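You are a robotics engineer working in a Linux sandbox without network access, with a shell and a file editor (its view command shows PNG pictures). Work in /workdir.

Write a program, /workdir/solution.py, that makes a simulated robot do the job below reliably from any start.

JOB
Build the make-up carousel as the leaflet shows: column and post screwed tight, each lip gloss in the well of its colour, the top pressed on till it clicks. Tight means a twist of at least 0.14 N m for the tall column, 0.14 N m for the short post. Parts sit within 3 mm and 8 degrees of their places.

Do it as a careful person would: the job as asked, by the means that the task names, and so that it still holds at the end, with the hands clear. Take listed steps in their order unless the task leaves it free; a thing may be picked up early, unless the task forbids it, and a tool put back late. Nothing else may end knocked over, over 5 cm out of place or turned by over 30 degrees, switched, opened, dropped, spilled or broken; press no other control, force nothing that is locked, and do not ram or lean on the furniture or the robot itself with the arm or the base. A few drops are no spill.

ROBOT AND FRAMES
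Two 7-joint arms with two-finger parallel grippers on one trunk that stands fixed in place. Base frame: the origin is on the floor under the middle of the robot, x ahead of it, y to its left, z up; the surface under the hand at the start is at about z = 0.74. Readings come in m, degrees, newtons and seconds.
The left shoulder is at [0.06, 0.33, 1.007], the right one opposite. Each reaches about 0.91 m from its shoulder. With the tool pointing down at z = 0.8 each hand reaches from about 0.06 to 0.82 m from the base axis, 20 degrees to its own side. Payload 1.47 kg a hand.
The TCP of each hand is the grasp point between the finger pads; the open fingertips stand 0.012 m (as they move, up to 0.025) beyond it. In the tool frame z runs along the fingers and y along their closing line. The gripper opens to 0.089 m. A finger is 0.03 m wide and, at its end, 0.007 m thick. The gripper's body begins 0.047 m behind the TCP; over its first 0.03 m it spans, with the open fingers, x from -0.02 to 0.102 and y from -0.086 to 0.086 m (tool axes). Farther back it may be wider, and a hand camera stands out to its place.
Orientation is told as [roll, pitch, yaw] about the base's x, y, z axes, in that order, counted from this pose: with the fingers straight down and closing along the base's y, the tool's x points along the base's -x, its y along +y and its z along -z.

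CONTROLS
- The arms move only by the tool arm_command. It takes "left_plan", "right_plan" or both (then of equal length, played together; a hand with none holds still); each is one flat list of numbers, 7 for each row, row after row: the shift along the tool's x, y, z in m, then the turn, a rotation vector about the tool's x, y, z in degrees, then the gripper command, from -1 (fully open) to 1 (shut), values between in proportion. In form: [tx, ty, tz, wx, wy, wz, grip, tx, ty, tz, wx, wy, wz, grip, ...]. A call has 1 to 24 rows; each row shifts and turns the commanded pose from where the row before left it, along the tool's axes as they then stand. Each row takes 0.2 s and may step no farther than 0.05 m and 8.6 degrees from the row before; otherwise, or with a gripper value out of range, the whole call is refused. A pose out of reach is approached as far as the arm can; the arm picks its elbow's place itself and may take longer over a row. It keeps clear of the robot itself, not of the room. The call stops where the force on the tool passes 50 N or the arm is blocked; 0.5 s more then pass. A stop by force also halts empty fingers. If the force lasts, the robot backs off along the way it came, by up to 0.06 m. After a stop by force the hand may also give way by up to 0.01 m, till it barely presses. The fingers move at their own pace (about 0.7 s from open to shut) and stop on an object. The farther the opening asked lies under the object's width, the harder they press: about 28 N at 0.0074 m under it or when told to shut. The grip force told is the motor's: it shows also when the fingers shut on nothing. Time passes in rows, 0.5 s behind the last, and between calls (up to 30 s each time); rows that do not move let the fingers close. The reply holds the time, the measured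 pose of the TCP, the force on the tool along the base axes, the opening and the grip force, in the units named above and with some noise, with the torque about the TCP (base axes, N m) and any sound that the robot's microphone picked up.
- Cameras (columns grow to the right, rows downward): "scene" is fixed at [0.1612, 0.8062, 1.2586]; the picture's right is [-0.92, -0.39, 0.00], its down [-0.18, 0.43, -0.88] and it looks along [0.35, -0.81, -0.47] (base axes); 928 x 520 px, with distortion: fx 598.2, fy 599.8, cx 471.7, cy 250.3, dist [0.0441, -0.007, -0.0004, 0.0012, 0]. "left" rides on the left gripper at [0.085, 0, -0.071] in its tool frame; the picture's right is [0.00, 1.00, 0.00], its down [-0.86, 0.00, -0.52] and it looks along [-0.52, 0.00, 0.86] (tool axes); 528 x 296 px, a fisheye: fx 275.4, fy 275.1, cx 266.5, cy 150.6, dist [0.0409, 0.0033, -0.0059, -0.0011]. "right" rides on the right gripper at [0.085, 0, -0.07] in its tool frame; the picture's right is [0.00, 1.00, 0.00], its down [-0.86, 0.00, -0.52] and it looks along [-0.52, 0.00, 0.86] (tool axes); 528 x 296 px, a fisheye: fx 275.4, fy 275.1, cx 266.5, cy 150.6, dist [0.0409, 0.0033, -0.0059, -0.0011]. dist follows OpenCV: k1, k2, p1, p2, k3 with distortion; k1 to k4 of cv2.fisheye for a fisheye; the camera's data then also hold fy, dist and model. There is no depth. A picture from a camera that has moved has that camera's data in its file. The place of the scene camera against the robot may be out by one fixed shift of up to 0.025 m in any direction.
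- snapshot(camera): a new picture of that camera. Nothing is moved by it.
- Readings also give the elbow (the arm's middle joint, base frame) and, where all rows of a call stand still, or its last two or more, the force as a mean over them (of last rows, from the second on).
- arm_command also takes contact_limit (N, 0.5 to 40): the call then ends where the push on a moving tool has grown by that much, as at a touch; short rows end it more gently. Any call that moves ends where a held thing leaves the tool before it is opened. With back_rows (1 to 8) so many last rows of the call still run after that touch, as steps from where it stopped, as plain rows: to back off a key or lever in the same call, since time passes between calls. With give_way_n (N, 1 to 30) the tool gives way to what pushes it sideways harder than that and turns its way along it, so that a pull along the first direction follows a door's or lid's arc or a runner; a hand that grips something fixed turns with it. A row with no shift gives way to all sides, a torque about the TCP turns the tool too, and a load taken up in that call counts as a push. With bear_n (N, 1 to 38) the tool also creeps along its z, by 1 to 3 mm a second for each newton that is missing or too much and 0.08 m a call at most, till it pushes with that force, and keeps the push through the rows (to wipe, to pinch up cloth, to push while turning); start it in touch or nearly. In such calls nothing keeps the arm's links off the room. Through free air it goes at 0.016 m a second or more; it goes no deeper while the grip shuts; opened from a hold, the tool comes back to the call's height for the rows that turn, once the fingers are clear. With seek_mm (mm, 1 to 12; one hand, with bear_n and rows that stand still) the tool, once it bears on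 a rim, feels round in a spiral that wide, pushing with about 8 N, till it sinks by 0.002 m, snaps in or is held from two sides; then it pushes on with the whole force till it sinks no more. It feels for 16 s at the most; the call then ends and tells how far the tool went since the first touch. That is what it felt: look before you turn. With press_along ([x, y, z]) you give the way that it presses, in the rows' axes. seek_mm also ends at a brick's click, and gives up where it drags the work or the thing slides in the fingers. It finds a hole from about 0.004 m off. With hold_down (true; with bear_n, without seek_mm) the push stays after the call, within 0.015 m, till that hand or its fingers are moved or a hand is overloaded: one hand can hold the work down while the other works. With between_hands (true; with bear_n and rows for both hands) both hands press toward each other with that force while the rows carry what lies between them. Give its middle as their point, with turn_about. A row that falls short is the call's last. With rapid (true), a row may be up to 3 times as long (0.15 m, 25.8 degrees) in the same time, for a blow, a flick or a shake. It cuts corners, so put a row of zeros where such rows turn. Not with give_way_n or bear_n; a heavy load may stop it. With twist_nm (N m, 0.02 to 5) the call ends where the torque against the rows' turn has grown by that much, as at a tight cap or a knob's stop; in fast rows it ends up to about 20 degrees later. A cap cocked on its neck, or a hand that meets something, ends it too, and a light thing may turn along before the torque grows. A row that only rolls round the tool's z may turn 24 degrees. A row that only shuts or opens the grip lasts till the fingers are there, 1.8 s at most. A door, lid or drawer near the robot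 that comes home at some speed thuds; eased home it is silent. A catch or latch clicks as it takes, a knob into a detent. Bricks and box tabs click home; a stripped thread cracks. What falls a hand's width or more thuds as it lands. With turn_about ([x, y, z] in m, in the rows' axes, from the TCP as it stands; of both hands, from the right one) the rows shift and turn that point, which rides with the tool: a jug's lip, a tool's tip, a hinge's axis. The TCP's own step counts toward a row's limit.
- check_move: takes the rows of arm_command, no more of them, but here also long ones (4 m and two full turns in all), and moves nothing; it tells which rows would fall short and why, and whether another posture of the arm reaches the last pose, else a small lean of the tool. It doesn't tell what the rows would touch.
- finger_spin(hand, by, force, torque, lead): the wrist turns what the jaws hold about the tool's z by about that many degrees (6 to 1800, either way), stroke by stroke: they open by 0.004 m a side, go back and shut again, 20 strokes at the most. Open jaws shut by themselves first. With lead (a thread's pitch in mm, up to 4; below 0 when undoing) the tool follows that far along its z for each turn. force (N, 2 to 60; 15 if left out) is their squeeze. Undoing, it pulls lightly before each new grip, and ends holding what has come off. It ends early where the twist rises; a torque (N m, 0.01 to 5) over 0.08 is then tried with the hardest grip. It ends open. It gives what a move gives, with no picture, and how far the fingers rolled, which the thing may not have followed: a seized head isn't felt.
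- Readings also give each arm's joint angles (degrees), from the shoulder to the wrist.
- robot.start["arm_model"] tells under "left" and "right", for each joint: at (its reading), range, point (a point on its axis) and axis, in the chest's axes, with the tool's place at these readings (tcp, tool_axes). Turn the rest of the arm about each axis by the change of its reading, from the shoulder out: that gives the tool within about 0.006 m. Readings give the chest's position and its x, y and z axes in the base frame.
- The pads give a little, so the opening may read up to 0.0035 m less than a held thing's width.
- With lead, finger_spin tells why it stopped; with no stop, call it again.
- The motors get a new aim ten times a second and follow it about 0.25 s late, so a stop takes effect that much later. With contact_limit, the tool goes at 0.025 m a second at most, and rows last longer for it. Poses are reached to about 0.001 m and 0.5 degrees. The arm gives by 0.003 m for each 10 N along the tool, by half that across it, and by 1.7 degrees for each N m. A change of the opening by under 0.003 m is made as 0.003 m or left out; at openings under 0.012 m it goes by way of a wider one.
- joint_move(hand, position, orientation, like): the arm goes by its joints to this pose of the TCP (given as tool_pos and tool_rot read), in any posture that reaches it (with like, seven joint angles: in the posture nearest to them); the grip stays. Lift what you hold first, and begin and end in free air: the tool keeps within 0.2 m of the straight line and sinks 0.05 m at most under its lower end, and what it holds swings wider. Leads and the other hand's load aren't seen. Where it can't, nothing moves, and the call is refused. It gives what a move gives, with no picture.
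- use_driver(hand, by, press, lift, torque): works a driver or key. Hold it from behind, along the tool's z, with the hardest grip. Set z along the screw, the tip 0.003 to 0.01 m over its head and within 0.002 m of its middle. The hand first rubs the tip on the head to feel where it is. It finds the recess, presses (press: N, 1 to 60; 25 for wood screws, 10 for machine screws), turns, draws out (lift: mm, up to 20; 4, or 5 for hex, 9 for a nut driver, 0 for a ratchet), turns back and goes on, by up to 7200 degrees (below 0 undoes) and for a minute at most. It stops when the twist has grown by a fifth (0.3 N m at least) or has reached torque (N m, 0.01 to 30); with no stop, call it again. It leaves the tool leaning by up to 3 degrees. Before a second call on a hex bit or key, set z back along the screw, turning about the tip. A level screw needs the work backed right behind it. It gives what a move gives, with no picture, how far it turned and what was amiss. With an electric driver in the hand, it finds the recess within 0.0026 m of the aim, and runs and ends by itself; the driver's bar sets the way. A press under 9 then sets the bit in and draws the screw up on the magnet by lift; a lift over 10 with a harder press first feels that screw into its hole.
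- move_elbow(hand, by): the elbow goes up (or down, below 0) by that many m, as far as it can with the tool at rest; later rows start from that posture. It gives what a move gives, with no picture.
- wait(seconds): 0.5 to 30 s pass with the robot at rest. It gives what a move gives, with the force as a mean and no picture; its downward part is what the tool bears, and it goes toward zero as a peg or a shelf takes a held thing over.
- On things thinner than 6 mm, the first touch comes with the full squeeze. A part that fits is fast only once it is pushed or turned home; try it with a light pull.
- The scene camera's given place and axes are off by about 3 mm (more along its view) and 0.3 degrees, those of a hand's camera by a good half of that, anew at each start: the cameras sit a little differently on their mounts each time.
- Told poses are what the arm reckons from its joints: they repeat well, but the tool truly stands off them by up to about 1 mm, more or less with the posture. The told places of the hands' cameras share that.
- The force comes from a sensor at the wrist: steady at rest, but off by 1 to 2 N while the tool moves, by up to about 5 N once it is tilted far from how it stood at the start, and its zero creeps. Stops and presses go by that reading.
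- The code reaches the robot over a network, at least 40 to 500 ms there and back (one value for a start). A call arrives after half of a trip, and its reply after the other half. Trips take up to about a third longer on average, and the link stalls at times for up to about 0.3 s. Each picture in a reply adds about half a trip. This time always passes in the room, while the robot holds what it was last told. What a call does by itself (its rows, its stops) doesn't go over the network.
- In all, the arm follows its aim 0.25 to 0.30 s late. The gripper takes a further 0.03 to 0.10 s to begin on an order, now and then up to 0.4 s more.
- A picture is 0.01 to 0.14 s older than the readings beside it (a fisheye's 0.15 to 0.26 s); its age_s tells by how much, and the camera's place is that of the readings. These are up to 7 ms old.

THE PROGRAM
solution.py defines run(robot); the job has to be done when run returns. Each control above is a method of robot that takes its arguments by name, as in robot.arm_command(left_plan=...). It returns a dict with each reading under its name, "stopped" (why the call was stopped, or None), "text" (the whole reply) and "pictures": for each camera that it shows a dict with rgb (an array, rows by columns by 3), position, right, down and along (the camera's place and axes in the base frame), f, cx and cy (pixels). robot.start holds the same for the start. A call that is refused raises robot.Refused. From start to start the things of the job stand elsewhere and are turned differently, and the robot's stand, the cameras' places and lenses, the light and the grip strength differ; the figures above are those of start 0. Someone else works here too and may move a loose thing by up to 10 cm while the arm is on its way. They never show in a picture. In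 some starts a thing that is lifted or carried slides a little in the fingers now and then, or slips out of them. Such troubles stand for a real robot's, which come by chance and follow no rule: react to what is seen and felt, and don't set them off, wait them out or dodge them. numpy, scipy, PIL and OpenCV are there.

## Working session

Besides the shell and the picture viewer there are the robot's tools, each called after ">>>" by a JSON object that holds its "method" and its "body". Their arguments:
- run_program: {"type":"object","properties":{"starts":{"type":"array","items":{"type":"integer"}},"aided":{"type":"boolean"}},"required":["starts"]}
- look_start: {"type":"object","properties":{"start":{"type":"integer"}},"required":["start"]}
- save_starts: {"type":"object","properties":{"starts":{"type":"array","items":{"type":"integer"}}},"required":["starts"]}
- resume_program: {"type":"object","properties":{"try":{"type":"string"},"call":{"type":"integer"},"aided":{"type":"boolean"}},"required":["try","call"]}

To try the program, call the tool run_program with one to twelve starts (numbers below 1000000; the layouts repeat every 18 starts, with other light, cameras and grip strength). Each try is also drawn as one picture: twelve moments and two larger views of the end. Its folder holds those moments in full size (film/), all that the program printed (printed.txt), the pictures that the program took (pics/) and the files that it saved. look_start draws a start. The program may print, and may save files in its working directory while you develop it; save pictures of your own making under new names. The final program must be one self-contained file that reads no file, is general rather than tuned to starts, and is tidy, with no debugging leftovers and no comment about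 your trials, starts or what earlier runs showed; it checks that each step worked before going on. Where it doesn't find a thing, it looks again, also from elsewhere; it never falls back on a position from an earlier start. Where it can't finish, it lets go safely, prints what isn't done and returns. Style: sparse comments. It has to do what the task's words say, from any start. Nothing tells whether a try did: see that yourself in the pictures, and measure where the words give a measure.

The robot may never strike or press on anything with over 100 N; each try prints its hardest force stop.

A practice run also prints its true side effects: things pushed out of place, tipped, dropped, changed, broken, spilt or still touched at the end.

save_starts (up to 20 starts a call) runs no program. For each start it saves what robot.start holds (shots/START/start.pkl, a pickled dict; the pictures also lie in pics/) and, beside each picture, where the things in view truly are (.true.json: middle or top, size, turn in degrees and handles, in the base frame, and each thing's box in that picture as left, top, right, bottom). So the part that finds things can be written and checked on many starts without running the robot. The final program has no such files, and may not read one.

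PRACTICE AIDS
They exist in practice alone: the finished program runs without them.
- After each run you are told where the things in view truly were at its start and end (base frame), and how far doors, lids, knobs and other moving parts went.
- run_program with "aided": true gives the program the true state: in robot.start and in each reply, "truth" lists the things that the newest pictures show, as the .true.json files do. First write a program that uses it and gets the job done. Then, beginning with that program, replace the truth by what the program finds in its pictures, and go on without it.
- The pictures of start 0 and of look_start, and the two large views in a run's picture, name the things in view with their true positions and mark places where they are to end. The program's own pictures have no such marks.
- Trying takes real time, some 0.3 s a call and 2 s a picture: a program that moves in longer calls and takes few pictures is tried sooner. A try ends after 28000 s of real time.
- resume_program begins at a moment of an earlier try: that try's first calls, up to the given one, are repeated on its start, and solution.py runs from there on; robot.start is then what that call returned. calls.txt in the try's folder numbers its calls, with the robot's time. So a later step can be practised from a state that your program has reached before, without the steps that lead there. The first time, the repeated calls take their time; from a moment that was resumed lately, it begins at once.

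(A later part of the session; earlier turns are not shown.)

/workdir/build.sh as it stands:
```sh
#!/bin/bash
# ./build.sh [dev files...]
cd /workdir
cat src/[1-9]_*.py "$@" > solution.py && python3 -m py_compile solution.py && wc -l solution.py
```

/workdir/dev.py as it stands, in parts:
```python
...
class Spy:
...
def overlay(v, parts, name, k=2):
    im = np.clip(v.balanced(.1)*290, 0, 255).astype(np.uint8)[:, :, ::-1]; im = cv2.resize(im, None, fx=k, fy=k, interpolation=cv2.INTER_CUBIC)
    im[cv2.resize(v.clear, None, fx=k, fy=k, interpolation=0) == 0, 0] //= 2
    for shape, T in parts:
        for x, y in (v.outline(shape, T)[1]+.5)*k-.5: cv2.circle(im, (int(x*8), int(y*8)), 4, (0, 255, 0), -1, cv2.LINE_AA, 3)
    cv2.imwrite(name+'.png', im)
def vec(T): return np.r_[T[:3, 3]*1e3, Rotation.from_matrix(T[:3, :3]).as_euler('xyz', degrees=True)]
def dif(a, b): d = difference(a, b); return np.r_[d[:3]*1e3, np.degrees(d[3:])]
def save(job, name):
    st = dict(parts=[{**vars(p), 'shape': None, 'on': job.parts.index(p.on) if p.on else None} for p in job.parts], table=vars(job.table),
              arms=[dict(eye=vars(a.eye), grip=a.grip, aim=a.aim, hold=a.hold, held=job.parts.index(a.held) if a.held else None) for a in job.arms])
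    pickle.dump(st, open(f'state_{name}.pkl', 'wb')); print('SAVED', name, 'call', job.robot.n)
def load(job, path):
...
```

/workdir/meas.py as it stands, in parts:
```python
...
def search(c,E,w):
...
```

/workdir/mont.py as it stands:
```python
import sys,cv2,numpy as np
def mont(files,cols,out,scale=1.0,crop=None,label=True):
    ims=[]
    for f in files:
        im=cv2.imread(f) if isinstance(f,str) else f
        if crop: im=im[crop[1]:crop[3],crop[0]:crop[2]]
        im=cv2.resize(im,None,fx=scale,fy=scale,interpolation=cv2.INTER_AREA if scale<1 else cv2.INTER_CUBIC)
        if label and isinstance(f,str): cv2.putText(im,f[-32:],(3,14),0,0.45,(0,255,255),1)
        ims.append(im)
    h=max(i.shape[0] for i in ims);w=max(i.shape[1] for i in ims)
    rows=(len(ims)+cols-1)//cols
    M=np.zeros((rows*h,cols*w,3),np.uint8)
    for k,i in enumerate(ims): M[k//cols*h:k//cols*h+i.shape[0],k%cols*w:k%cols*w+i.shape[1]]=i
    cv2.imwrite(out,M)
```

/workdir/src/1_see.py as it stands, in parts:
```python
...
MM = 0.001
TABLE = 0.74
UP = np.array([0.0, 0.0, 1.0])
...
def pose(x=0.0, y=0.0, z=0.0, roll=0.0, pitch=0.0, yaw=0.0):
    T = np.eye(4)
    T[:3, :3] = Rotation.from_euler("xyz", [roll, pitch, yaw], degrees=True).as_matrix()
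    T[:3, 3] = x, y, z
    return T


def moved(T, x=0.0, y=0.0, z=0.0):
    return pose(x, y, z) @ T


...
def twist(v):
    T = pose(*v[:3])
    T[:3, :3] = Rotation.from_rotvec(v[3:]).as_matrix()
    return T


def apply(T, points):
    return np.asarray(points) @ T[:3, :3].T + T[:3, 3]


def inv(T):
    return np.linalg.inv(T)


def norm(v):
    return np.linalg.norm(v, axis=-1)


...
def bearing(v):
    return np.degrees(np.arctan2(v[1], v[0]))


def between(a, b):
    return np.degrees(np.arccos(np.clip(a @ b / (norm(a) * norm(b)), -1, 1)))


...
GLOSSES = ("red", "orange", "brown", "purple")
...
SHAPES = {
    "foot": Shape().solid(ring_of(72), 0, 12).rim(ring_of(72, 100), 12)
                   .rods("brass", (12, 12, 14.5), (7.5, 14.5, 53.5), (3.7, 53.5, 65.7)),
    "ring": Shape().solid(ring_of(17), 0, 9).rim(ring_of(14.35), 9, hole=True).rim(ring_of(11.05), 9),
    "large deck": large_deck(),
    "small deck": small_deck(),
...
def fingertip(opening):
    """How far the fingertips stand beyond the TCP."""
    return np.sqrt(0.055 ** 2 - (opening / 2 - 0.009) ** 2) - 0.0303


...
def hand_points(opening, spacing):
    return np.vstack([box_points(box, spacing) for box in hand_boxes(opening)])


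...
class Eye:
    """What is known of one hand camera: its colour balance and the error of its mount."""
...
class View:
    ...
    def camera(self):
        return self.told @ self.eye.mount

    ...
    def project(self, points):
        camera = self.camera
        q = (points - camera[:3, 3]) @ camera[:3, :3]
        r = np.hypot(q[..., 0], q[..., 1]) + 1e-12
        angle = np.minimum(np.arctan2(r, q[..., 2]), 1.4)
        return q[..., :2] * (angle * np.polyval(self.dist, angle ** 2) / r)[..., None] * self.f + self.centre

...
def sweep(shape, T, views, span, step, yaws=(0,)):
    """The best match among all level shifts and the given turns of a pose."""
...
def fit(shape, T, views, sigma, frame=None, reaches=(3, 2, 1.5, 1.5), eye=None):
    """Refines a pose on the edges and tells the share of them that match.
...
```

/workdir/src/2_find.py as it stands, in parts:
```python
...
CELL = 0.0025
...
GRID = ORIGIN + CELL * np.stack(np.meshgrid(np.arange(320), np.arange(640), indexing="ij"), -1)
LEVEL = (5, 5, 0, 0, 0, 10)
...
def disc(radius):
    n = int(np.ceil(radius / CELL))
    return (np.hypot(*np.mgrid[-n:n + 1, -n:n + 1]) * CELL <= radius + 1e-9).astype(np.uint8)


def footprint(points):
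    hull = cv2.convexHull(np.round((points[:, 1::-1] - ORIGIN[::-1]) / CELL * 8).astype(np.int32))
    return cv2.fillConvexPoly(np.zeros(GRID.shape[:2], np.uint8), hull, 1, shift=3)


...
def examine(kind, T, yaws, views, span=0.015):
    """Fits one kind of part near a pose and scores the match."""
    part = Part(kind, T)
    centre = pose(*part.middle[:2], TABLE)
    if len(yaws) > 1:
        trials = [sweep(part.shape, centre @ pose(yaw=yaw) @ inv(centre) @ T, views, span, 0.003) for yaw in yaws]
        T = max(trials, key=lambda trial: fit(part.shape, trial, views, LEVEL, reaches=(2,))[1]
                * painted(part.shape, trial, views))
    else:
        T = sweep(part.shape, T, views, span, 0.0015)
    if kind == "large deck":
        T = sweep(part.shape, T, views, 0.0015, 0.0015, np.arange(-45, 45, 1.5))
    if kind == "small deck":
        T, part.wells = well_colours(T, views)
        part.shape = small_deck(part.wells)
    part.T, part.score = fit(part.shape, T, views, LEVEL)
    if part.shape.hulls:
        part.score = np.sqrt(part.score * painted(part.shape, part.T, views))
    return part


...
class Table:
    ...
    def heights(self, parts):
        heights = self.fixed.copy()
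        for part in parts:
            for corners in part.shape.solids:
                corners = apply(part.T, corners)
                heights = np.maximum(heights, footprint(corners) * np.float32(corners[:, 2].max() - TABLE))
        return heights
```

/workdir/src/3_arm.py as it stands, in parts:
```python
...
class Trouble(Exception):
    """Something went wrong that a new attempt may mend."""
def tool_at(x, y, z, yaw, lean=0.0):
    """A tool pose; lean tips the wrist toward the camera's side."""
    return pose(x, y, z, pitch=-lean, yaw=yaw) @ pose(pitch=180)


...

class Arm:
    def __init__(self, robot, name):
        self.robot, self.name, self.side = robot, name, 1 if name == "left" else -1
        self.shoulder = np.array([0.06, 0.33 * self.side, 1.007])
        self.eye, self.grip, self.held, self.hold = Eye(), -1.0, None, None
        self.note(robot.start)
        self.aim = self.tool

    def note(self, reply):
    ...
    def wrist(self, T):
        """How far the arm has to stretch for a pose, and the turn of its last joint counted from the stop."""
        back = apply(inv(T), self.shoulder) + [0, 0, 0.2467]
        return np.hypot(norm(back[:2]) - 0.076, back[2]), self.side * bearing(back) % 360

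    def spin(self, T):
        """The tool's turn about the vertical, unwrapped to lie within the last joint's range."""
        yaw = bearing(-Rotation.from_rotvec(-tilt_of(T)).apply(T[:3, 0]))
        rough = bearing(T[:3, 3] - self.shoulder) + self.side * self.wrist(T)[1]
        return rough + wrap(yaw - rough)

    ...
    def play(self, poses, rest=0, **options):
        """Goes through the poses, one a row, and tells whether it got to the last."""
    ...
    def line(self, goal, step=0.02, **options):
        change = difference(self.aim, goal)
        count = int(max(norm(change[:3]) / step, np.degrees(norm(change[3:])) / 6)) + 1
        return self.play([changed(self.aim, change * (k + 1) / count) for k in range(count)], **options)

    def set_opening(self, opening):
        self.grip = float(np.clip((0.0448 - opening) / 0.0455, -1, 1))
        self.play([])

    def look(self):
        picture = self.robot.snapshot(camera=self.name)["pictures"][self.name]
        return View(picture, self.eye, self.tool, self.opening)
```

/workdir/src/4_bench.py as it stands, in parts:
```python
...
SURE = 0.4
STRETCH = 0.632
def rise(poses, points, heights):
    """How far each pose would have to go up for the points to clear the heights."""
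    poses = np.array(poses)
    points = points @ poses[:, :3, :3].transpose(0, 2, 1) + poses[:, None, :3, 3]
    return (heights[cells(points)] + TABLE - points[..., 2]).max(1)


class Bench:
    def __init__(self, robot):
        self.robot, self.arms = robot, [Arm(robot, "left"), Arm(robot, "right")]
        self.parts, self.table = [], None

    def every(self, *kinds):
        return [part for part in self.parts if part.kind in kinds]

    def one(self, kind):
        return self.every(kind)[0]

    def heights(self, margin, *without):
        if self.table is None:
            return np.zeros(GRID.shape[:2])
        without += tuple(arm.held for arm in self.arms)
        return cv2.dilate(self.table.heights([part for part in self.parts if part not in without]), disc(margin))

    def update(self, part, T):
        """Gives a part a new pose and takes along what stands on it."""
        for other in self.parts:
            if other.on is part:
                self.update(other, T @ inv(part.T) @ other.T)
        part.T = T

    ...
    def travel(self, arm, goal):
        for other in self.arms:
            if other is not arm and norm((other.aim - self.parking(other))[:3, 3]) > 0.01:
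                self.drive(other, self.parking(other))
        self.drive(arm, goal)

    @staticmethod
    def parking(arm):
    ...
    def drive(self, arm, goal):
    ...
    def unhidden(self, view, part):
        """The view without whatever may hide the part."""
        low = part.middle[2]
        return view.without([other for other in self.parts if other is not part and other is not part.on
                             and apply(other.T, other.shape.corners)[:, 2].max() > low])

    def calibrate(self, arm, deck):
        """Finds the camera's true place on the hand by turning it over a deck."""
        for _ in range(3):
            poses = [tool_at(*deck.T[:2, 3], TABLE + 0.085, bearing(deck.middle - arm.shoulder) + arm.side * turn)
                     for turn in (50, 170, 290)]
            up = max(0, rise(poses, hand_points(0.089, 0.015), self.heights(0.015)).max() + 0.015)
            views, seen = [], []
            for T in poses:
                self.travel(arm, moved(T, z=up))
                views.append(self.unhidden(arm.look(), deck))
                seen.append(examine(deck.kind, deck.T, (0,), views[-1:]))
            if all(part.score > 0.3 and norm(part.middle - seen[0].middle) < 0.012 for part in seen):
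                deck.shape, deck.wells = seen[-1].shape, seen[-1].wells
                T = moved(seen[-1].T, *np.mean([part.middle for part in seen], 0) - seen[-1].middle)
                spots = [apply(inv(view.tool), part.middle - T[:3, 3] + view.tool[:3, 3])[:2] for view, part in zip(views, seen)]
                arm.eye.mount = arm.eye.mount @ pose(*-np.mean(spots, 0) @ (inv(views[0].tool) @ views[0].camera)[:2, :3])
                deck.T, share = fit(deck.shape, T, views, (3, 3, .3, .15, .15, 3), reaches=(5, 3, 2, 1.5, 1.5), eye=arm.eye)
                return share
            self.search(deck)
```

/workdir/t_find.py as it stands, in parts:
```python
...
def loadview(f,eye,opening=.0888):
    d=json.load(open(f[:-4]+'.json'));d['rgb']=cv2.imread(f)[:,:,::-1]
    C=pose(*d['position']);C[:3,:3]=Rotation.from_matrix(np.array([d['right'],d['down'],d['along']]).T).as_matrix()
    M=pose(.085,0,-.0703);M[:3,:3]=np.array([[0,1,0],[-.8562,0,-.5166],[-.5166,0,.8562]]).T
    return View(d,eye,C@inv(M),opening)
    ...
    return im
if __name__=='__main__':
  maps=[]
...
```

```bash
cd /workdir
python3 - <<'E'
s=open('/workdir/src/4_bench.py').read()
s=s.replace('''    def calibrate(self''','''    def sight(self, arm, part, span=0.012):
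        """Looks at a part from where the hand is and tells whether it stands about where it should."""
        view = self.unhidden(arm.look(), part)
        yaws = range(-12, 13, 4) if part.kind in GLOSSES + ("divider",) or not part.upright else (0,)
        seen = examine(part.kind, part.T, yaws, [view], span)
        trace("sight", view, seen.shape, seen.T, f"{part} {seen.score:.2f} {dif(part.T, seen.T)}")
        if seen.score > 0.8 * SURE:
            self.update(part, seen.T)
            part.shape, part.wells = seen.shape, seen.wells
        return seen.score > 0.8 * SURE

    def calibrate(self''')
open('/workdir/src/4_bench.py','w').write(s)
s=open('/workdir/src/2_find.py').read()
s=s.replace('''    part.T, part.score = fit(part.shape, T, views, LEVEL)
''','''    if kind == "divider":
        for _ in range(2):
            T = fit(part.shape, T, views, (3, 3, 0, 5, 0, 5), frame=T, reaches=(5, 3))[0]
    part.T, part.score = fit(part.shape, T, views, LEVEL)
''')
open('/workdir/src/2_find.py','w').write(s)
E
cat > src/5_handle.py <<'E'


# ---------------------------------------------------------------- picking up and setting down

# The width between the jaws and the height of the fingertips over the part's base, in mm.
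GRIPS = {"foot": (15, 28), "ring": (34, 2), "large deck": (26.6, 10), "small deck": (26.6, 10), "column": (24.5, 48),
         "post": (24.5, 8), "divider": (3, 29), "pot": (40, 32), "top": (14, 19), **dict.fromkeys(GLOSSES, (18, 41))}
# How far the TCP stands to the camera's side of a part, which keeps the wrist off the column.
OFFSETS = {"divider": 10, "pot": 4}
LEANS = (0, 8, -8, 16, -16, 24, -24, 32, -32)
SLACK = 0.012
MARGINS = {0.0025: np.inf, 0.006: 1.5, 0.012: 0.5, 0.02: 0.2}


def grip_width(part):
    return GRIPS[part.kind][0] * MM


def grasp(part, lean):
    """The tool's pose in the frame of an upright part."""
    offset, tip = OFFSETS.get(part.kind, 0), GRIPS[part.kind][1]
    if part.kind == "ring":
        offset = -7 * np.sign(lean)
        tip += 8 * abs(np.sin(np.radians(lean)))
    T = tool_at(0, 0, 0, 0, lean)
    return moved(T, *UP * tip * MM - apply(T, [-offset * MM, 0, fingertip(grip_width(part))]))


def turns(part):
    return [pose(yaw=yaw) for yaw in range(0, 360, part.shape.period if part.kind in GLOSSES + ("divider",) else 15)]


class Handler(Bench):
    def costs(self, arm, poses, part):
        """How awkward it is for the hand to stand round the part in each pose."""
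        stretch, roll = np.array([arm.wrist(moved(T, z=0.05)) for T in poses]).T
        cost = np.where(stretch > STRETCH, np.inf, 25 * np.maximum(0, stretch - 0.58))
        cost += 0.06 * np.maximum(0, abs(roll - 180) - 150) + 0.0005 * abs(arm.side * roll - arm.spin(arm.aim))
        for margin, weight in MARGINS.items():
            points = hand_points(round(grip_width(part) + SLACK, 3), max(0.006, margin))
            left = np.flatnonzero(np.isfinite(cost))
            if len(left):
                cost[left] += np.where(rise([poses[i] for i in left], points, self.heights(margin, part)) > 0, weight, 0)
        return cost

    def plan(self, part, places):
        """The arm and the grasp that best serve to take the part to one of the places."""
        best = (np.inf, None, None)
        for lean, arm in itertools.product(LEANS, self.arms):
            cost = abs(lean) / 12 + 0.3 * (arm is not self.active)
            if cost < best[0]:
                grasps = [turn @ grasp(part, lean) for turn in turns(part)]
                picks = self.costs(arm, [part.T @ G for G in grasps], part)
                if picks.min() + cost < best[0]:
                    cost += picks.min() + self.costs(arm, [T @ G for T in places for G in grasps], part).min()
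                    best = min(best, (cost, arm, grasps[picks.argmin()]), key=lambda choice: choice[0])
        return best[1:]

    def over(self, arm, T, part):
        """The tool's pose raised till the open hand is clear of the part and of all round it."""
        clear = rise([T], hand_points(0.089, 0.012), self.heights(0.012))[0] + 0.012
        top = apply(part.T, part.shape.corners)[:, 2].max()
        return moved(T, z=max(clear, top + 0.04 - T[2, 3]))

    def approach(self, part, choose):
        """Brings the chosen hand over the part, looks at it closely and gives the arm and the tool's pose."""
        for _ in range(5):
            arm, G = choose()
            if arm is None:
                raise Trouble(f"no way to take the {part}")
            arm.grip, before = -1.0, part.T
            self.travel(arm, self.over(arm, part.T @ G, part))
            if not self.sight(arm, part):
                self.search(part)
            elif norm(part.T[:3, 3] - before[:3, 3]) < 0.008:
                if part.shape.period == 90:
                    G = pose(yaw=90 * round(bearing(inv(part.T) @ before[:, 0]) / 90)) @ G
                return arm, part.T @ G
        raise Trouble(f"the {part} isn't where it was")

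    def take(self, arm, part, T, width):
        """Goes down round the part, grips it and lifts it clear."""
        above = moved(T, z=arm.aim[2, 3] - T[2, 3])
        arm.grip = jaws(width + SLACK)
        arm.line(above, rest=2)
        drift = (arm.aim - arm.tool)[:3, 3] * [1, 1, 0]
        if arm.line(moved(T, *drift), 0.005, contact_limit=5):
            arm.set_opening(0)
            if -0.0045 < arm.opening - width < 0.002:
                arm.held, arm.hold = part, inv(arm.tool) @ part.T
                arm.hold[1, 3] -= (inv(arm.tool) @ T)[1, 3]
                trace("took", None, None, None, f"{arm.name} {arm.opening:.4f} {arm.force} {vec(arm.hold)}")
                arm.line(moved(arm.aim, z=0.02), 0.005)
                arm.line(moved(arm.aim, z=max(0, above[2, 3] - arm.aim[2, 3])), rest=2)
                return
            arm.set_opening(width + SLACK)
        arm.line(above)
        raise Trouble(f"no grip on the {part}")

    def pick(self, part, places):
        arm, T = self.approach(part, lambda: self.plan(part, places))
        self.take(arm, part, T, grip_width(part))
        self.check_hold(arm, arm.look())
        return arm

    def check_hold(self, arm, view):
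        part = arm.held
        T, share = fit(part.shape, arm.tool @ arm.hold, [view], (2, 0.3, 0.3, 0.3, 0.5, 1), frame=arm.tool)
        trace("hold", view, part.shape, T, f"{part} {share:.2f} {vec(inv(arm.tool) @ T @ inv(arm.hold))} F{arm.force}")
        arm.hold = inv(arm.tool) @ T

    def release(self, arm):
        part, width = arm.held, arm.opening
        self.update(part, arm.tool @ arm.hold)
        arm.set_opening(width + SLACK)
        arm.held = None
        top = apply(part.T, part.shape.corners)[:, 2].max()
        arm.line(moved(arm.aim, z=top + 0.04 - arm.aim[2, 3]), 0.01)

    def best_place(self, arm, places):
        """The held part's pose, at one of the places, that suits the hand best."""
        poses = [T @ turn for T in places for turn in turns(arm.held)]
        cost = self.costs(arm, [T @ inv(arm.hold) for T in poses], arm.held)
        return poses[cost.argmin()]

    def set_down(self, arm, T):
        part, goal = arm.held, T @ inv(arm.hold)
        self.travel(arm, moved(goal, z=0.015))
        arm.line(moved(goal, z=0.004), 0.005)
        arm.line(moved(goal, z=-0.004), 0.0012, contact_limit=3)
        trace("down", None, None, None, f"{arm.stopped} {dif(goal, arm.tool)} {arm.force}")
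        self.release(arm)
        self.update(part, T)

    def gaps(self, part):
        """The distance of each cell from the part."""
        return ndimage.distance_transform_edt(1 - footprint(apply(part.T, part.shape.corners))) * CELL

    def stretch_map(self, arm):
        return norm(GRID - arm.shoulder[:2])

    def shift(self, part, xy):
        place = moved(part.T, *xy - part.T[:2, 3])
        arm = self.pick(part, [place])
        self.set_down(arm, self.best_place(arm, [place]))
E
python3 - <<'E'
s=open('/workdir/src/3_arm.py').read()
s=s.replace('''        self.grip = float(np.clip((0.0448 - opening) / 0.0455, -1, 1))
''','''        self.grip = jaws(opening) if opening else 1.0
''')
s=s.replace('''class Arm:''','''def jaws(opening):
    return float(np.clip((0.0448 - opening) / 0.0455, -1, 1))


class Arm:''')
open('/workdir/src/3_arm.py','w').write(s)
s=open('/workdir/src/4_bench.py').read()
s=s.replace("        self.parts, self.table = [], None\n","        self.parts, self.table, self.active, self.maps = [], None, None, {}\n")
s=s.replace('''        self.drive(arm, goal)

''','''        self.active = arm
        self.drive(arm, goal)

''')
s=s.replace('''        without += tuple(arm.held for arm in self.arms)
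        return cv2.dilate(self.table.heights([part for part in self.parts if part not in without]), disc(margin))
''','''        parts = [part for part in self.parts if part not in without + tuple(arm.held for arm in self.arms)]
        state = b"".join(part.T.tobytes() for part in parts)
        if self.maps.get(margin, [None])[0] != state:
            self.maps[margin] = state, cv2.dilate(self.table.heights(parts), disc(margin))
        return self.maps[margin][1]
''')
open('/workdir/src/4_bench.py','w').write(s)
E
cat >> dev.py <<'E'
TRACE = [0]
def trace(tag, view, shape, T, text):
    TRACE[0] += 1
    if view is not None: overlay(view, [(shape, T)], f'o{TRACE[0]:03d}_{tag}')
    print(TRACE[0], tag, text)
E
cat > x.py <<'E'
def run(robot):
    b = Handler(Spy(robot)); load(b, '006_start0/state_cal.pkl')
    foot = b.one('foot')
    ring = min(b.every('ring'), key=lambda p: p.T[0,3])
    b.shift(ring, np.array([.72,-.3]))
    b.shift(b.one('brown'), np.array([.62,-.36]))
    b.shift(b.one('post'), np.array([.62,-.36])) if 0 else 0
    b.shift(foot, np.array([.55,-.075]))
    b.sight(b.active, foot)
    save(b, 'foot')
E
./build.sh dev.py x.py; python3 - <<'E'
import pickle
for d in pickle.load(open('/workdir/runs/006_start0/state_cal.pkl','rb'))['parts']: print(d['kind'],d['T'][:2,3].round(3),end='; ')
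E
```

```text
1060 solution.py
large deck [0.48 0.12]; foot [ 0.652 -0.099]; small deck [ 0.455 -0.274]; column [ 0.513 -0.424]; top [ 0.673 -0.276]; pot [0.579 0.332]; pot [0.455 0.426]; pot [0.695 0.21 ]; pot [0.636 0.051]; red [ 0.572 -0.474]; orange [ 0.824 -0.445]; brown [ 0.429 -0.131]; purple [ 0.536 -0.554]; post [ 0.437 -0.036]; ring [ 0.515 -0.082]; ring [0.727 0.044]; divider [0.536 0.282]; divider [0.5   0.282]; divider [0.464 0.282]; divider [0.428 0.281]; 
```

>>> {"method": "resume_program", "body": {"try": "006_start0", "call": 32}}

```text
start 0: the program ran to its end; ended at 171 s after 42 calls; force stops 0; side effects: none; picture: runs/007_start0/film.png
truly, at the start (base frame, m): carousel foot middle [0.654, -0.098, 0.773], turned 70.0 degrees; bearing ring middle [0.729, 0.044, 0.744], turned 96.0 degrees; bearing ring middle [0.515, -0.083, 0.744], turned 84.0 degrees; divider middle [0.428, 0.28, 0.768], turned -90.0 degrees; brush pot middle [0.696, 0.21, 0.763], turned 48.0 degrees; divider middle [0.461, 0.28, 0.768], turned -90.0 degrees; brush pot middle [0.637, 0.05, 0.763], turned -124.0 degrees; divider middle [0.5, 0.28, 0.768], turned -90.0 degrees; brush pot middle [0.58, 0.331, 0.763], turned -92.0 degrees; divider middle [0.536, 0.28, 0.768], turned -90.0 degrees; brush pot middle [0.455, 0.426, 0.763], turned -126.0 degrees; lip gloss middle [0.574, -0.476, 0.771], turned -118.0 degrees; lip gloss middle [0.538, -0.555, 0.771], turned -88.0 degrees; lip gloss middle [0.827, -0.445, 0.771], turned 4.0 degrees; lip gloss middle [0.43, -0.131, 0.771], turned 28.0 degrees; large deck middle [0.48, 0.12, 0.754], turned -80.0 degrees
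truly, at the end (base frame, m): carousel foot middle [0.551, -0.076, 0.773], turned 100.0 degrees; bearing ring middle [0.729, 0.044, 0.744], turned 96.0 degrees; bearing ring middle [0.72, -0.301, 0.744], turned 99.0 degrees; divider middle [0.428, 0.28, 0.768], turned -90.0 degrees; brush pot middle [0.696, 0.21, 0.763], turned 48.0 degrees; divider middle [0.461, 0.28, 0.768], turned -90.0 degrees; brush pot middle [0.637, 0.05, 0.763], turned -124.0 degrees; divider middle [0.5, 0.28, 0.768], turned -90.0 degrees; brush pot middle [0.58, 0.331, 0.763], turned -92.0 degrees; divider middle [0.536, 0.28, 0.768], turned -90.0 degrees; brush pot middle [0.455, 0.426, 0.763], turned -126.0 degrees; lip gloss middle [0.574, -0.476, 0.771], turned -118.0 degrees; lip gloss middle [0.538, -0.555, 0.771], turned -88.0 degrees; lip gloss middle [0.619, -0.359, 0.771], turned 28.0 degrees; large deck middle [0.48, 0.12, 0.754], turned -80.0 degrees; small deck middle [0.456, -0.275, 0.754], turned 33.0 degrees
1 sight ring 1.00 [ 1.14 -0.68  0.   -0.   -0.    0.  ]
2 took right 0.0336 [0.  0.1 0.6] [   7.37    0.03   27.33 -174.16   -5.63  134.51]
3 hold ring 1.00 [ 0.12 -0.19 -0.24  0.05 -0.24 -0.2 ] F[-0.1  0.2 -0.7]
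4 down stopped in row 7 (right hand): the force on the tool changed by as much as was asked; the commanded pose now lies on the row's line, as far along as the tool got [ 0.89 -1.36  0.32 -0.19 -0.17 -0.41] [0.1 0.2 0.3]
5 sight brown lip gloss 0.78 [ 0.98 -0.71 -0.    0.    0.    0.87]
6 took right 0.0180 [-0.1  0.1  0.3] [ -0.8    0.11  66.6  179.7    0.1   89.99]
7 hold brown lip gloss 0.74 [-0.26  0.06  0.13 -0.04  0.1  -0.05] F[ 0.   0.2 -0.2]
8 down stopped in row 7 (right hand): the force on the tool changed by as much as was asked; the commanded pose now lies on the row's line, as far along as the tool got [-0.72 -0.21 -0.13  0.06  0.1   0.41] [0.3 0.  0.2]
9 sight foot 0.88 [ 2.56  0.83 -0.   -0.   -0.   -0.7 ]
10 took right 0.0152 [-0.3  0.   0.1] [  0.72   0.    53.1  179.93   0.07 135.04]
11 hold foot 0.70 [ 0.19  0.3  -0.35 -0.33 -0.23  0.08] F[-0.1  0.2 -6.3]
12 down stopped in row 6 (right hand): the force on the tool changed by as much as was asked; the commanded pose now lies on the row's line, as far along as the tool got [ 1.51 -0.17  0.45  0.19  0.23 -0.38] [ 0.1  0.  -5.4]
13 sight foot 0.83 [ 1.52 -0.17  0.    0.   -0.   -0.19]
SAVED foot call 42
```

```bash
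cd /workdir
tail -3 runs/007_start0/calls.txt | cut -c1-200; head -2 runs/007_start0/calls.txt | cut -c1-200
cat > x.py <<'E'
def run(robot):
    b = Handler(Spy(robot)); load(b, '007_start0/state_foot.pkl')
    foot = b.one('foot')
    ring = max(b.every('ring'), key=lambda p: p.T[1,3])
    seat = lambda: foot.T @ pose(z=.0145)
    arm = b.pick(ring, [seat()])
    rel = inv(foot.T) @ b.best_place(arm, [seat()])
    goal = lambda: foot.T @ rel @ inv(arm.hold)
    b.travel(arm, moved(goal(), z=.075))
    v = arm.look(); b.check_hold(arm, v); b.update(ring, arm.tool @ arm.hold)
    b.sight(arm, foot)
    arm.line(moved(goal(), z=.044), .005)
    for dx, dy in [(0,0),(1,0),(-1,0),(0,1),(0,-1),(2,0),(-2,0),(0,2),(0,-2)]:
        g = moved(goal(), dx*MM, dy*MM)
        arm.line(moved(g, z=.043), .005); pre = dif(goal(), arm.tool)[:3]
        ok = arm.line(moved(g, z=.032), .001, contact_limit=4)
        print(dx, dy, pre, ok, dif(goal(), arm.tool)[:3], arm.force)
        arm.line(moved(arm.aim, z=.043-(arm.aim-goal())[2,3]), .005)
    g = moved(goal(), .002, .0015)
    arm.line(moved(g, z=.042), .005)
    t = arm.reply['time']
    arm.play([arm.aim]*3, bear_n=10, seek_mm=5)
    print(dif(goal(), arm.tool), arm.force, arm.reply['time']-t, arm.reply['text'])
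    b.check_hold(arm, arm.look())
    arm.line(moved(arm.aim, z=-(arm.aim-goal())[2,3]-.003), .003, contact_limit=5)
    print(dif(goal(), arm.tool), arm.force, arm.stopped)
    b.release(arm); b.update(ring, seat()); ring.on = foot
    b.sight(arm, foot)
    save(b, 'ring')
E
./build.sh dev.py x.py
```

```text
72 167.9 s arm_command
73 170.2 s arm_command
74 170.7 s snapshot
1 3.4 s arm_command
2 5.9 s arm_command
1079 solution.py
```

>>> {"method": "resume_program", "body": {"try": "007_start0", "call": 74}}

```text
start 0: the program ran to its end; ended at 270 s after 47 calls; force stops 0; side effects: none; picture: runs/008_start0/film.png
truly, at the start (base frame, m): carousel foot middle [0.654, -0.098, 0.773], turned 70.0 degrees; bearing ring middle [0.729, 0.044, 0.744], turned 96.0 degrees; bearing ring middle [0.515, -0.083, 0.744], turned 84.0 degrees; divider middle [0.428, 0.28, 0.768], turned -90.0 degrees; brush pot middle [0.696, 0.21, 0.763], turned 48.0 degrees; divider middle [0.461, 0.28, 0.768], turned -90.0 degrees; brush pot middle [0.637, 0.05, 0.763], turned -124.0 degrees; divider middle [0.5, 0.28, 0.768], turned -90.0 degrees; brush pot middle [0.58, 0.331, 0.763], turned -92.0 degrees; divider middle [0.536, 0.28, 0.768], turned -90.0 degrees; brush pot middle [0.455, 0.426, 0.763], turned -126.0 degrees; lip gloss middle [0.574, -0.476, 0.771], turned -118.0 degrees; lip gloss middle [0.538, -0.555, 0.771], turned -88.0 degrees; lip gloss middle [0.827, -0.445, 0.771], turned 4.0 degrees; lip gloss middle [0.43, -0.131, 0.771], turned 28.0 degrees; large deck middle [0.48, 0.12, 0.754], turned -80.0 degrees
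truly, at the end (base frame, m): carousel foot middle [0.55, -0.075, 0.773], turned 100.0 degrees; bearing ring middle [0.551, -0.076, 0.792], turned 73.0 degrees; bearing ring middle [0.72, -0.301, 0.744], turned 99.0 degrees; divider middle [0.428, 0.28, 0.768], turned -90.0 degrees; brush pot middle [0.696, 0.21, 0.763], turned 48.0 degrees; divider middle [0.461, 0.28, 0.768], turned -90.0 degrees; brush pot middle [0.637, 0.05, 0.763], turned -124.0 degrees; divider middle [0.5, 0.28, 0.768], turned -90.0 degrees; brush pot middle [0.58, 0.331, 0.763], turned -92.0 degrees; divider middle [0.536, 0.28, 0.768], turned -90.0 degrees; brush pot middle [0.455, 0.426, 0.763], turned -126.0 degrees; lip gloss middle [0.574, -0.476, 0.771], turned -118.0 degrees; lip gloss middle [0.538, -0.555, 0.771], turned -88.0 degrees; lip gloss middle [0.827, -0.445, 0.771], turned 4.0 degrees; lip gloss middle [0.619, -0.359, 0.771], turned 28.0 degrees; large deck middle [0.48, 0.12, 0.754], turned -80.0 degrees
1 sight ring 1.00 [ 0.81 -0.01  0.    0.    0.   -0.  ]
2 took left 0.0336 [ 0.3 -0.7 -0.3] [  -8.97   -0.1    28.63 -171.69  -13.72  -30.93]
3 hold ring 1.00 [ 0.29  0.04 -0.32 -0.01 -0.39 -0.05] F[ 0.4 -0.1 -0.4]
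4 hold ring 1.00 [ 0.27 -0.27 -0.23  0.1  -0.2   0.34] F[ 0.5  0.  -0.3]
5 sight foot 0.82 [-0.2  -0.04  0.   -0.    0.   -0.33]
0 0 [ 1.2  -1.26 42.78] False [ 0.9  -0.96 38.08] [0.  0.4 0. ]
1 0 [ 0.5  -0.76 43.18] True [ 0.4   0.24 31.98] [ 0.1 -0.2 -0.4]
-1 0 [-1.    0.94 42.88] False [-0.5   0.24 33.28] [ 1.5 -0.7 -0.8]
0 1 [-0.4   1.14 43.28] True [-0.8   1.04 31.98] [ 0.5 -0.8  0.3]
0 -1 [-1.4  -0.66 43.18] False [-1.    0.54 36.58] [ 0.2  0.  -0.5]
2 0 [ 1.6  -0.06 43.68] False [ 1.1  -0.16 38.08] [ 0.3 -0.1 -0.1]
-2 0 [-1.3  -0.26 43.28] True [-1.4   0.74 32.08] [2.7 0.4 0.4]
0 2 [ 0.5   2.64 42.68] False [-0.6   1.24 37.78] [-0.4 -0.9  0.4]
0 -2 [ 0.7  -0.86 43.08] False [-0.   -1.06 38.18] [0.  0.4 0.2]
[ 1.   -1.56 32.68 -0.35  0.94  1.66] [ 0.4 -0.2  0.2] 10.5 time: 263.2
left_tool_pos: [0.5523, -0.0772, 0.8165]
left_tool_rot: [1.4, 16.4, 122.7]
left_wrist_force: [0.4, -0.2, 0.2]
left_mean force: [-2.35, 1.64, 6.59]
left_ft_torque: [0.01, 0.03, -0.01]
left_opening: 0.0332
left_grip_force: 28.2
left_joint angles: [169.5, -55.0, -119.2, 97.7, -56.8, 45.5, 12.6]
left_elbow: [0.3188, 0.3312, 1.1541]
right_tool_pos: [0.3202, -0.5201, 1.0499]
right_tool_rot: [0.4, -0.1, -69.9]
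right_wrist_force: [0.0, 0.0, 0.3]
right_mean force: [-0.15, 0.08, 0.17]
right_ft_torque: [-0.01, 0.01, 0.01]
right_opening: 0.0276
right_grip_force: 0.0
right_joint angles: [28.3, -49.2, -43.2, 129.7, -31.1, 90.1, -113.6]
right_elbow: [-0.0959, -0.4552, 1.227]
left joints allow a turn about the tool's z of: [190.0, -160.0]
the left tool went since the first touch: [-0.0013, -0.0007, -0.0054]
chest position: [-0.0001, 0.0, 1.007]
chest axes: [[1.0, 0.0, 0.0], [0.0, 1.0, 0.0], [0.0, 0.0, 1.0]]
stopped in row 3 (left hand): it sank and bears again, or is held from two sides; the commanded pose is now the measured one
6 hold ring 0.55 [ 0.34  0.04  0.02 -0.03 -0.11 -0.1 ] F[ 0.4 -0.2  0.2]
[ 1.13 -1.87 32.76 -0.29  1.05  1.75] [ 0.6 -0.1  0.4] stopped in row 3 (left hand): the force on the tool changed by as much as was asked; the commanded pose now lies on the row's line, as far along as the tool got
7 sight foot 0.58 [-1.69  0.78  0.    0.    0.   -0.22]
SAVED ring call 47
```

```bash
cd /workdir && ls runs/008_start0 runs/008_start0/pics | tr '\n' ' '; python3 -c "
from mont import mont
import glob
mont(sorted(glob.glob('runs/008_start0/o00[4-7]*.png')),2,'v/a.png',0.8)
"
```

```text
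runs/008_start0: calls.txt film film.png o001_sight.png o003_hold.png o004_hold.png o005_sight.png o006_hold.png o007_sight.png pics printed.txt solution.py state_ring.pkl  runs/008_start0/pics: 100_right.json 100_right.png 104_left.json 104_left.png 111_left.json 111_left.png 113_left.json 113_left.png 114_left.json 114_left.png 150_left.json 150_left.png 154_left.json 154_left.png 
```

View /workdir/v/a.png

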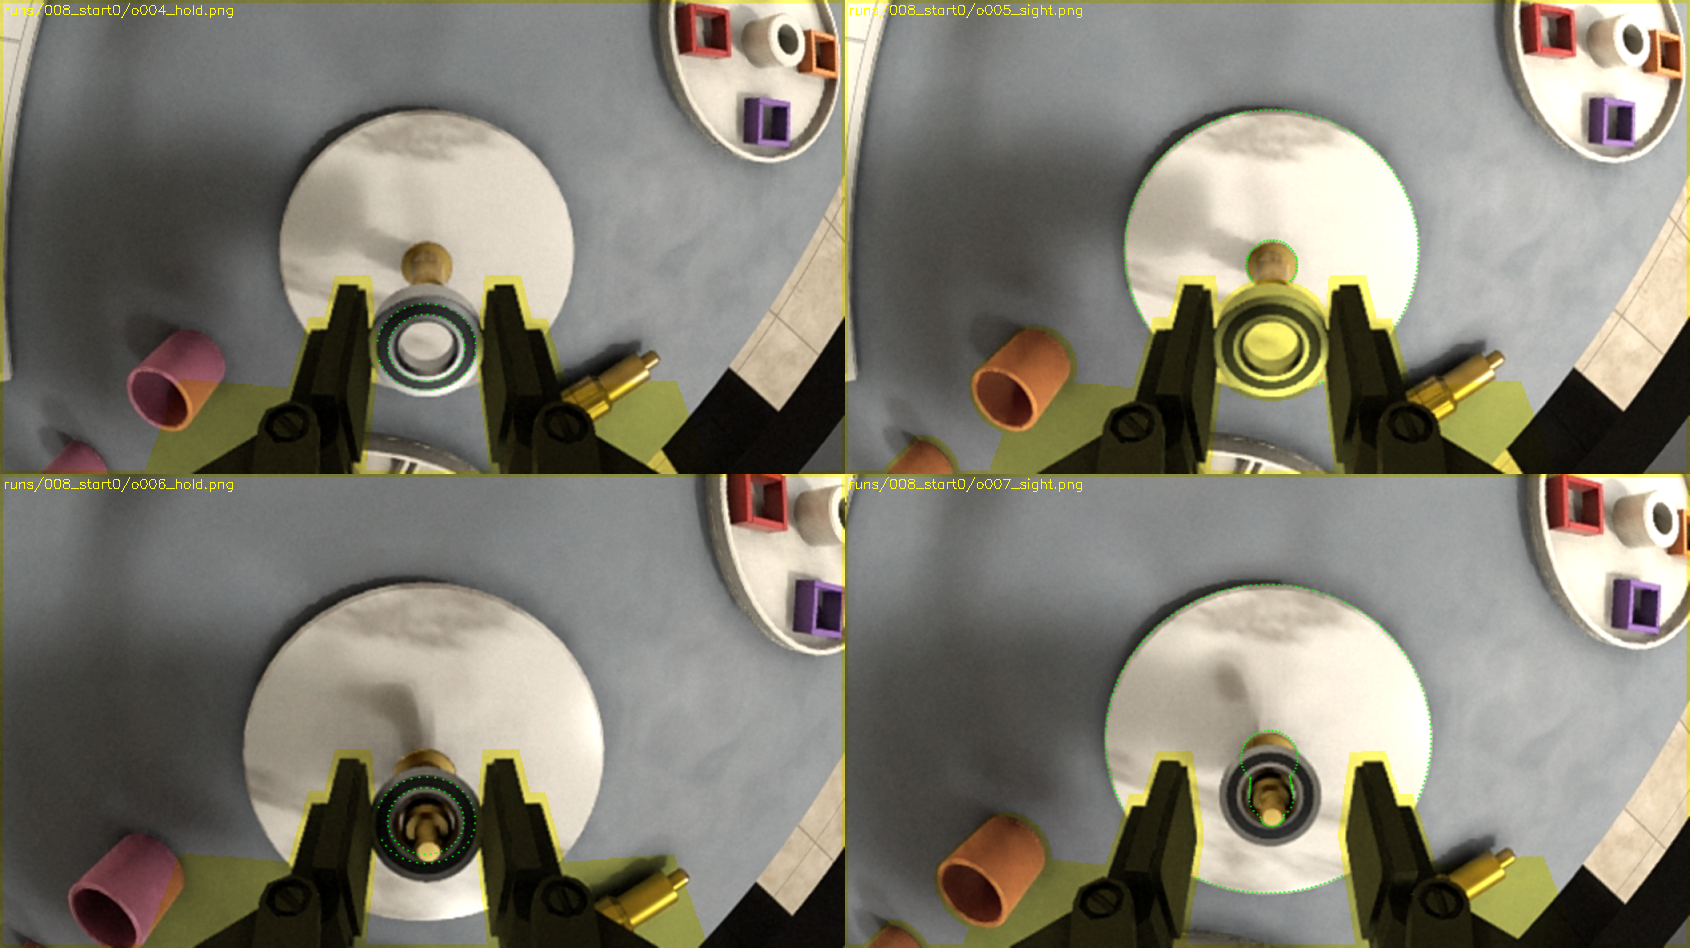

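```bash
cd /workdir && cat > /tmp/t.py <<'E'
exec(open('t_find.py').read().split("if __name__")[0])
from mont import mont
def side(v,xy,z0,z1,hw=20,k=8):
    c=v.camera[:3,3];d=np.r_[xy-c[:2],0];d/=norm(d);r=np.cross(d,UP)
    u,z=np.meshgrid(np.arange(-hw,hw,1/k),np.arange(z1,z0,-1/k))
    P=np.r_[xy,TABLE]+u[...,None]*MM*r+z[...,None]*MM*UP
    uv=v.project(P).astype(np.float32)
    im=cv2.remap(v.rgb,uv[...,0],uv[...,1],cv2.INTER_CUBIC);im=np.uint8(np.clip(im*1.4,0,255))[:,:,::-1].copy()
    for zz in range(int(z0//10*10),int(z1),10): cv2.putText(im,f'-{zz}',(0,int((z1-zz)*k)+4),0,.4,(0,255,0))
    cv2.putText(im,'%d deg %dmm'%(between(c-np.r_[xy,TABLE+z1*MM],UP),norm(c-np.r_[xy,TABLE+z1*MM])*1e3),(60,12),0,.45,(0,255,255))
    return im
if __name__=='__main__':
    e=Eye();e.mount=twist([.00025,.00266,-.0007,.0012,.0023,.0014]);ims=[]
    for n in('050','053','055','063','066','073','076','078','099'):
        v=loadview(f'runs/003_start0/pics/{n}_right.png',e);uv=v.project(np.array([.654,-.098,.79]))
        if 10<uv[0]<518 and 10<uv[1]<286: ims.append(side(v,np.array([.654,-.098]),0,80))
    mont(ims,6,'v/a.png')
E
cp /tmp/t.py side.py; python3 side.py
```

```text
(no output)
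```

View /workdir/v/a.png

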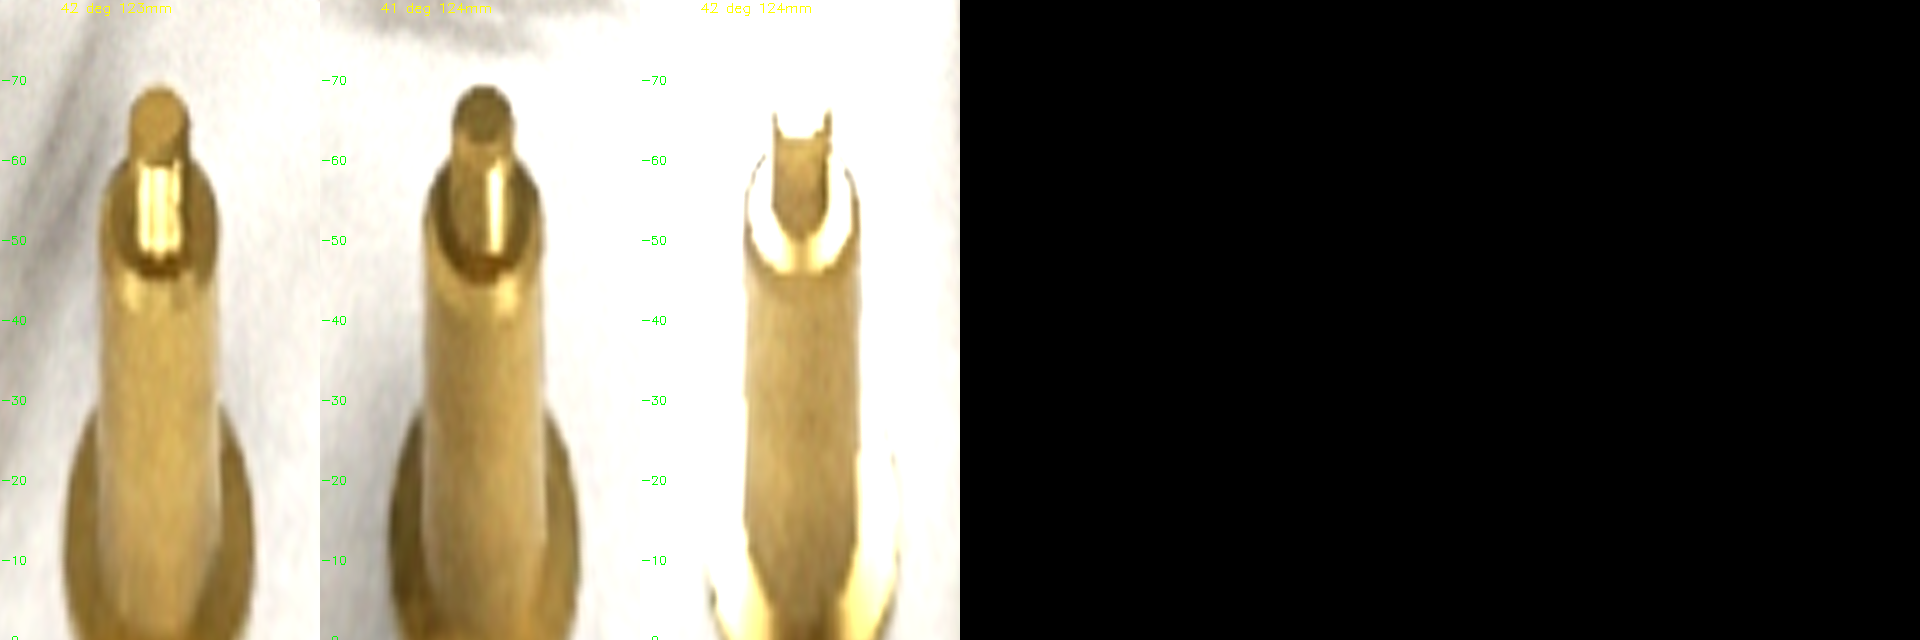

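```bash
cd /workdir && cat > /tmp/t.py <<'E'
exec(open('t_find.py').read().split("if __name__")[0])
from mont import mont
st=pickle.load(open('runs/008_start0/state_ring.pkl','rb'));e=Eye();vars(e).update(st['arms'][0]['eye'])
ims=[]
for n,z in(('114',.0895),('150',.0475),('154',.0475)):
    v=loadview(f'runs/008_start0/pics/{n}_left.png',e,.034 if n!='154' else .046)
    T=sweep(SHAPES['ring'],pose(.551,-.076,TABLE+z),[v],.005,.001)
    for i in range(3):T,s=fit(SHAPES['ring'],T,[v],(3,3,1,20,20,0))
    print(n,s,T[:3,3],np.degrees(T[:2,2]), v.camera[:3,3]-T[:3,3])
    uv=v.project(T[:3,3]).astype(int);ims.append(cv2.resize(np.uint8(np.clip(v.rgb*1.5,0,255))[uv[1]-50:uv[1]+50,uv[0]-50:uv[0]+50,::-1],None,fx=5,fy=5,interpolation=2))
mont(ims,3,'v/a.png')
E
python3 /tmp/t.py
```

```text
114 1.0 [ 0.55315727 -0.07685664  0.83081686] [-0.12621888  0.21843179] [ 0.03215823 -0.05270428  0.1214297 ]
150 0.94736844 [ 0.54946871 -0.07437824  0.7894638 ] [ 16.53106527 -16.46093101] [ 0.03766198 -0.05397007  0.11968001]
154 0.975 [ 0.54959743 -0.07436903  0.78947973] [ 14.65214867 -16.85117848] [ 0.03743297 -0.05387918  0.13946409]
```

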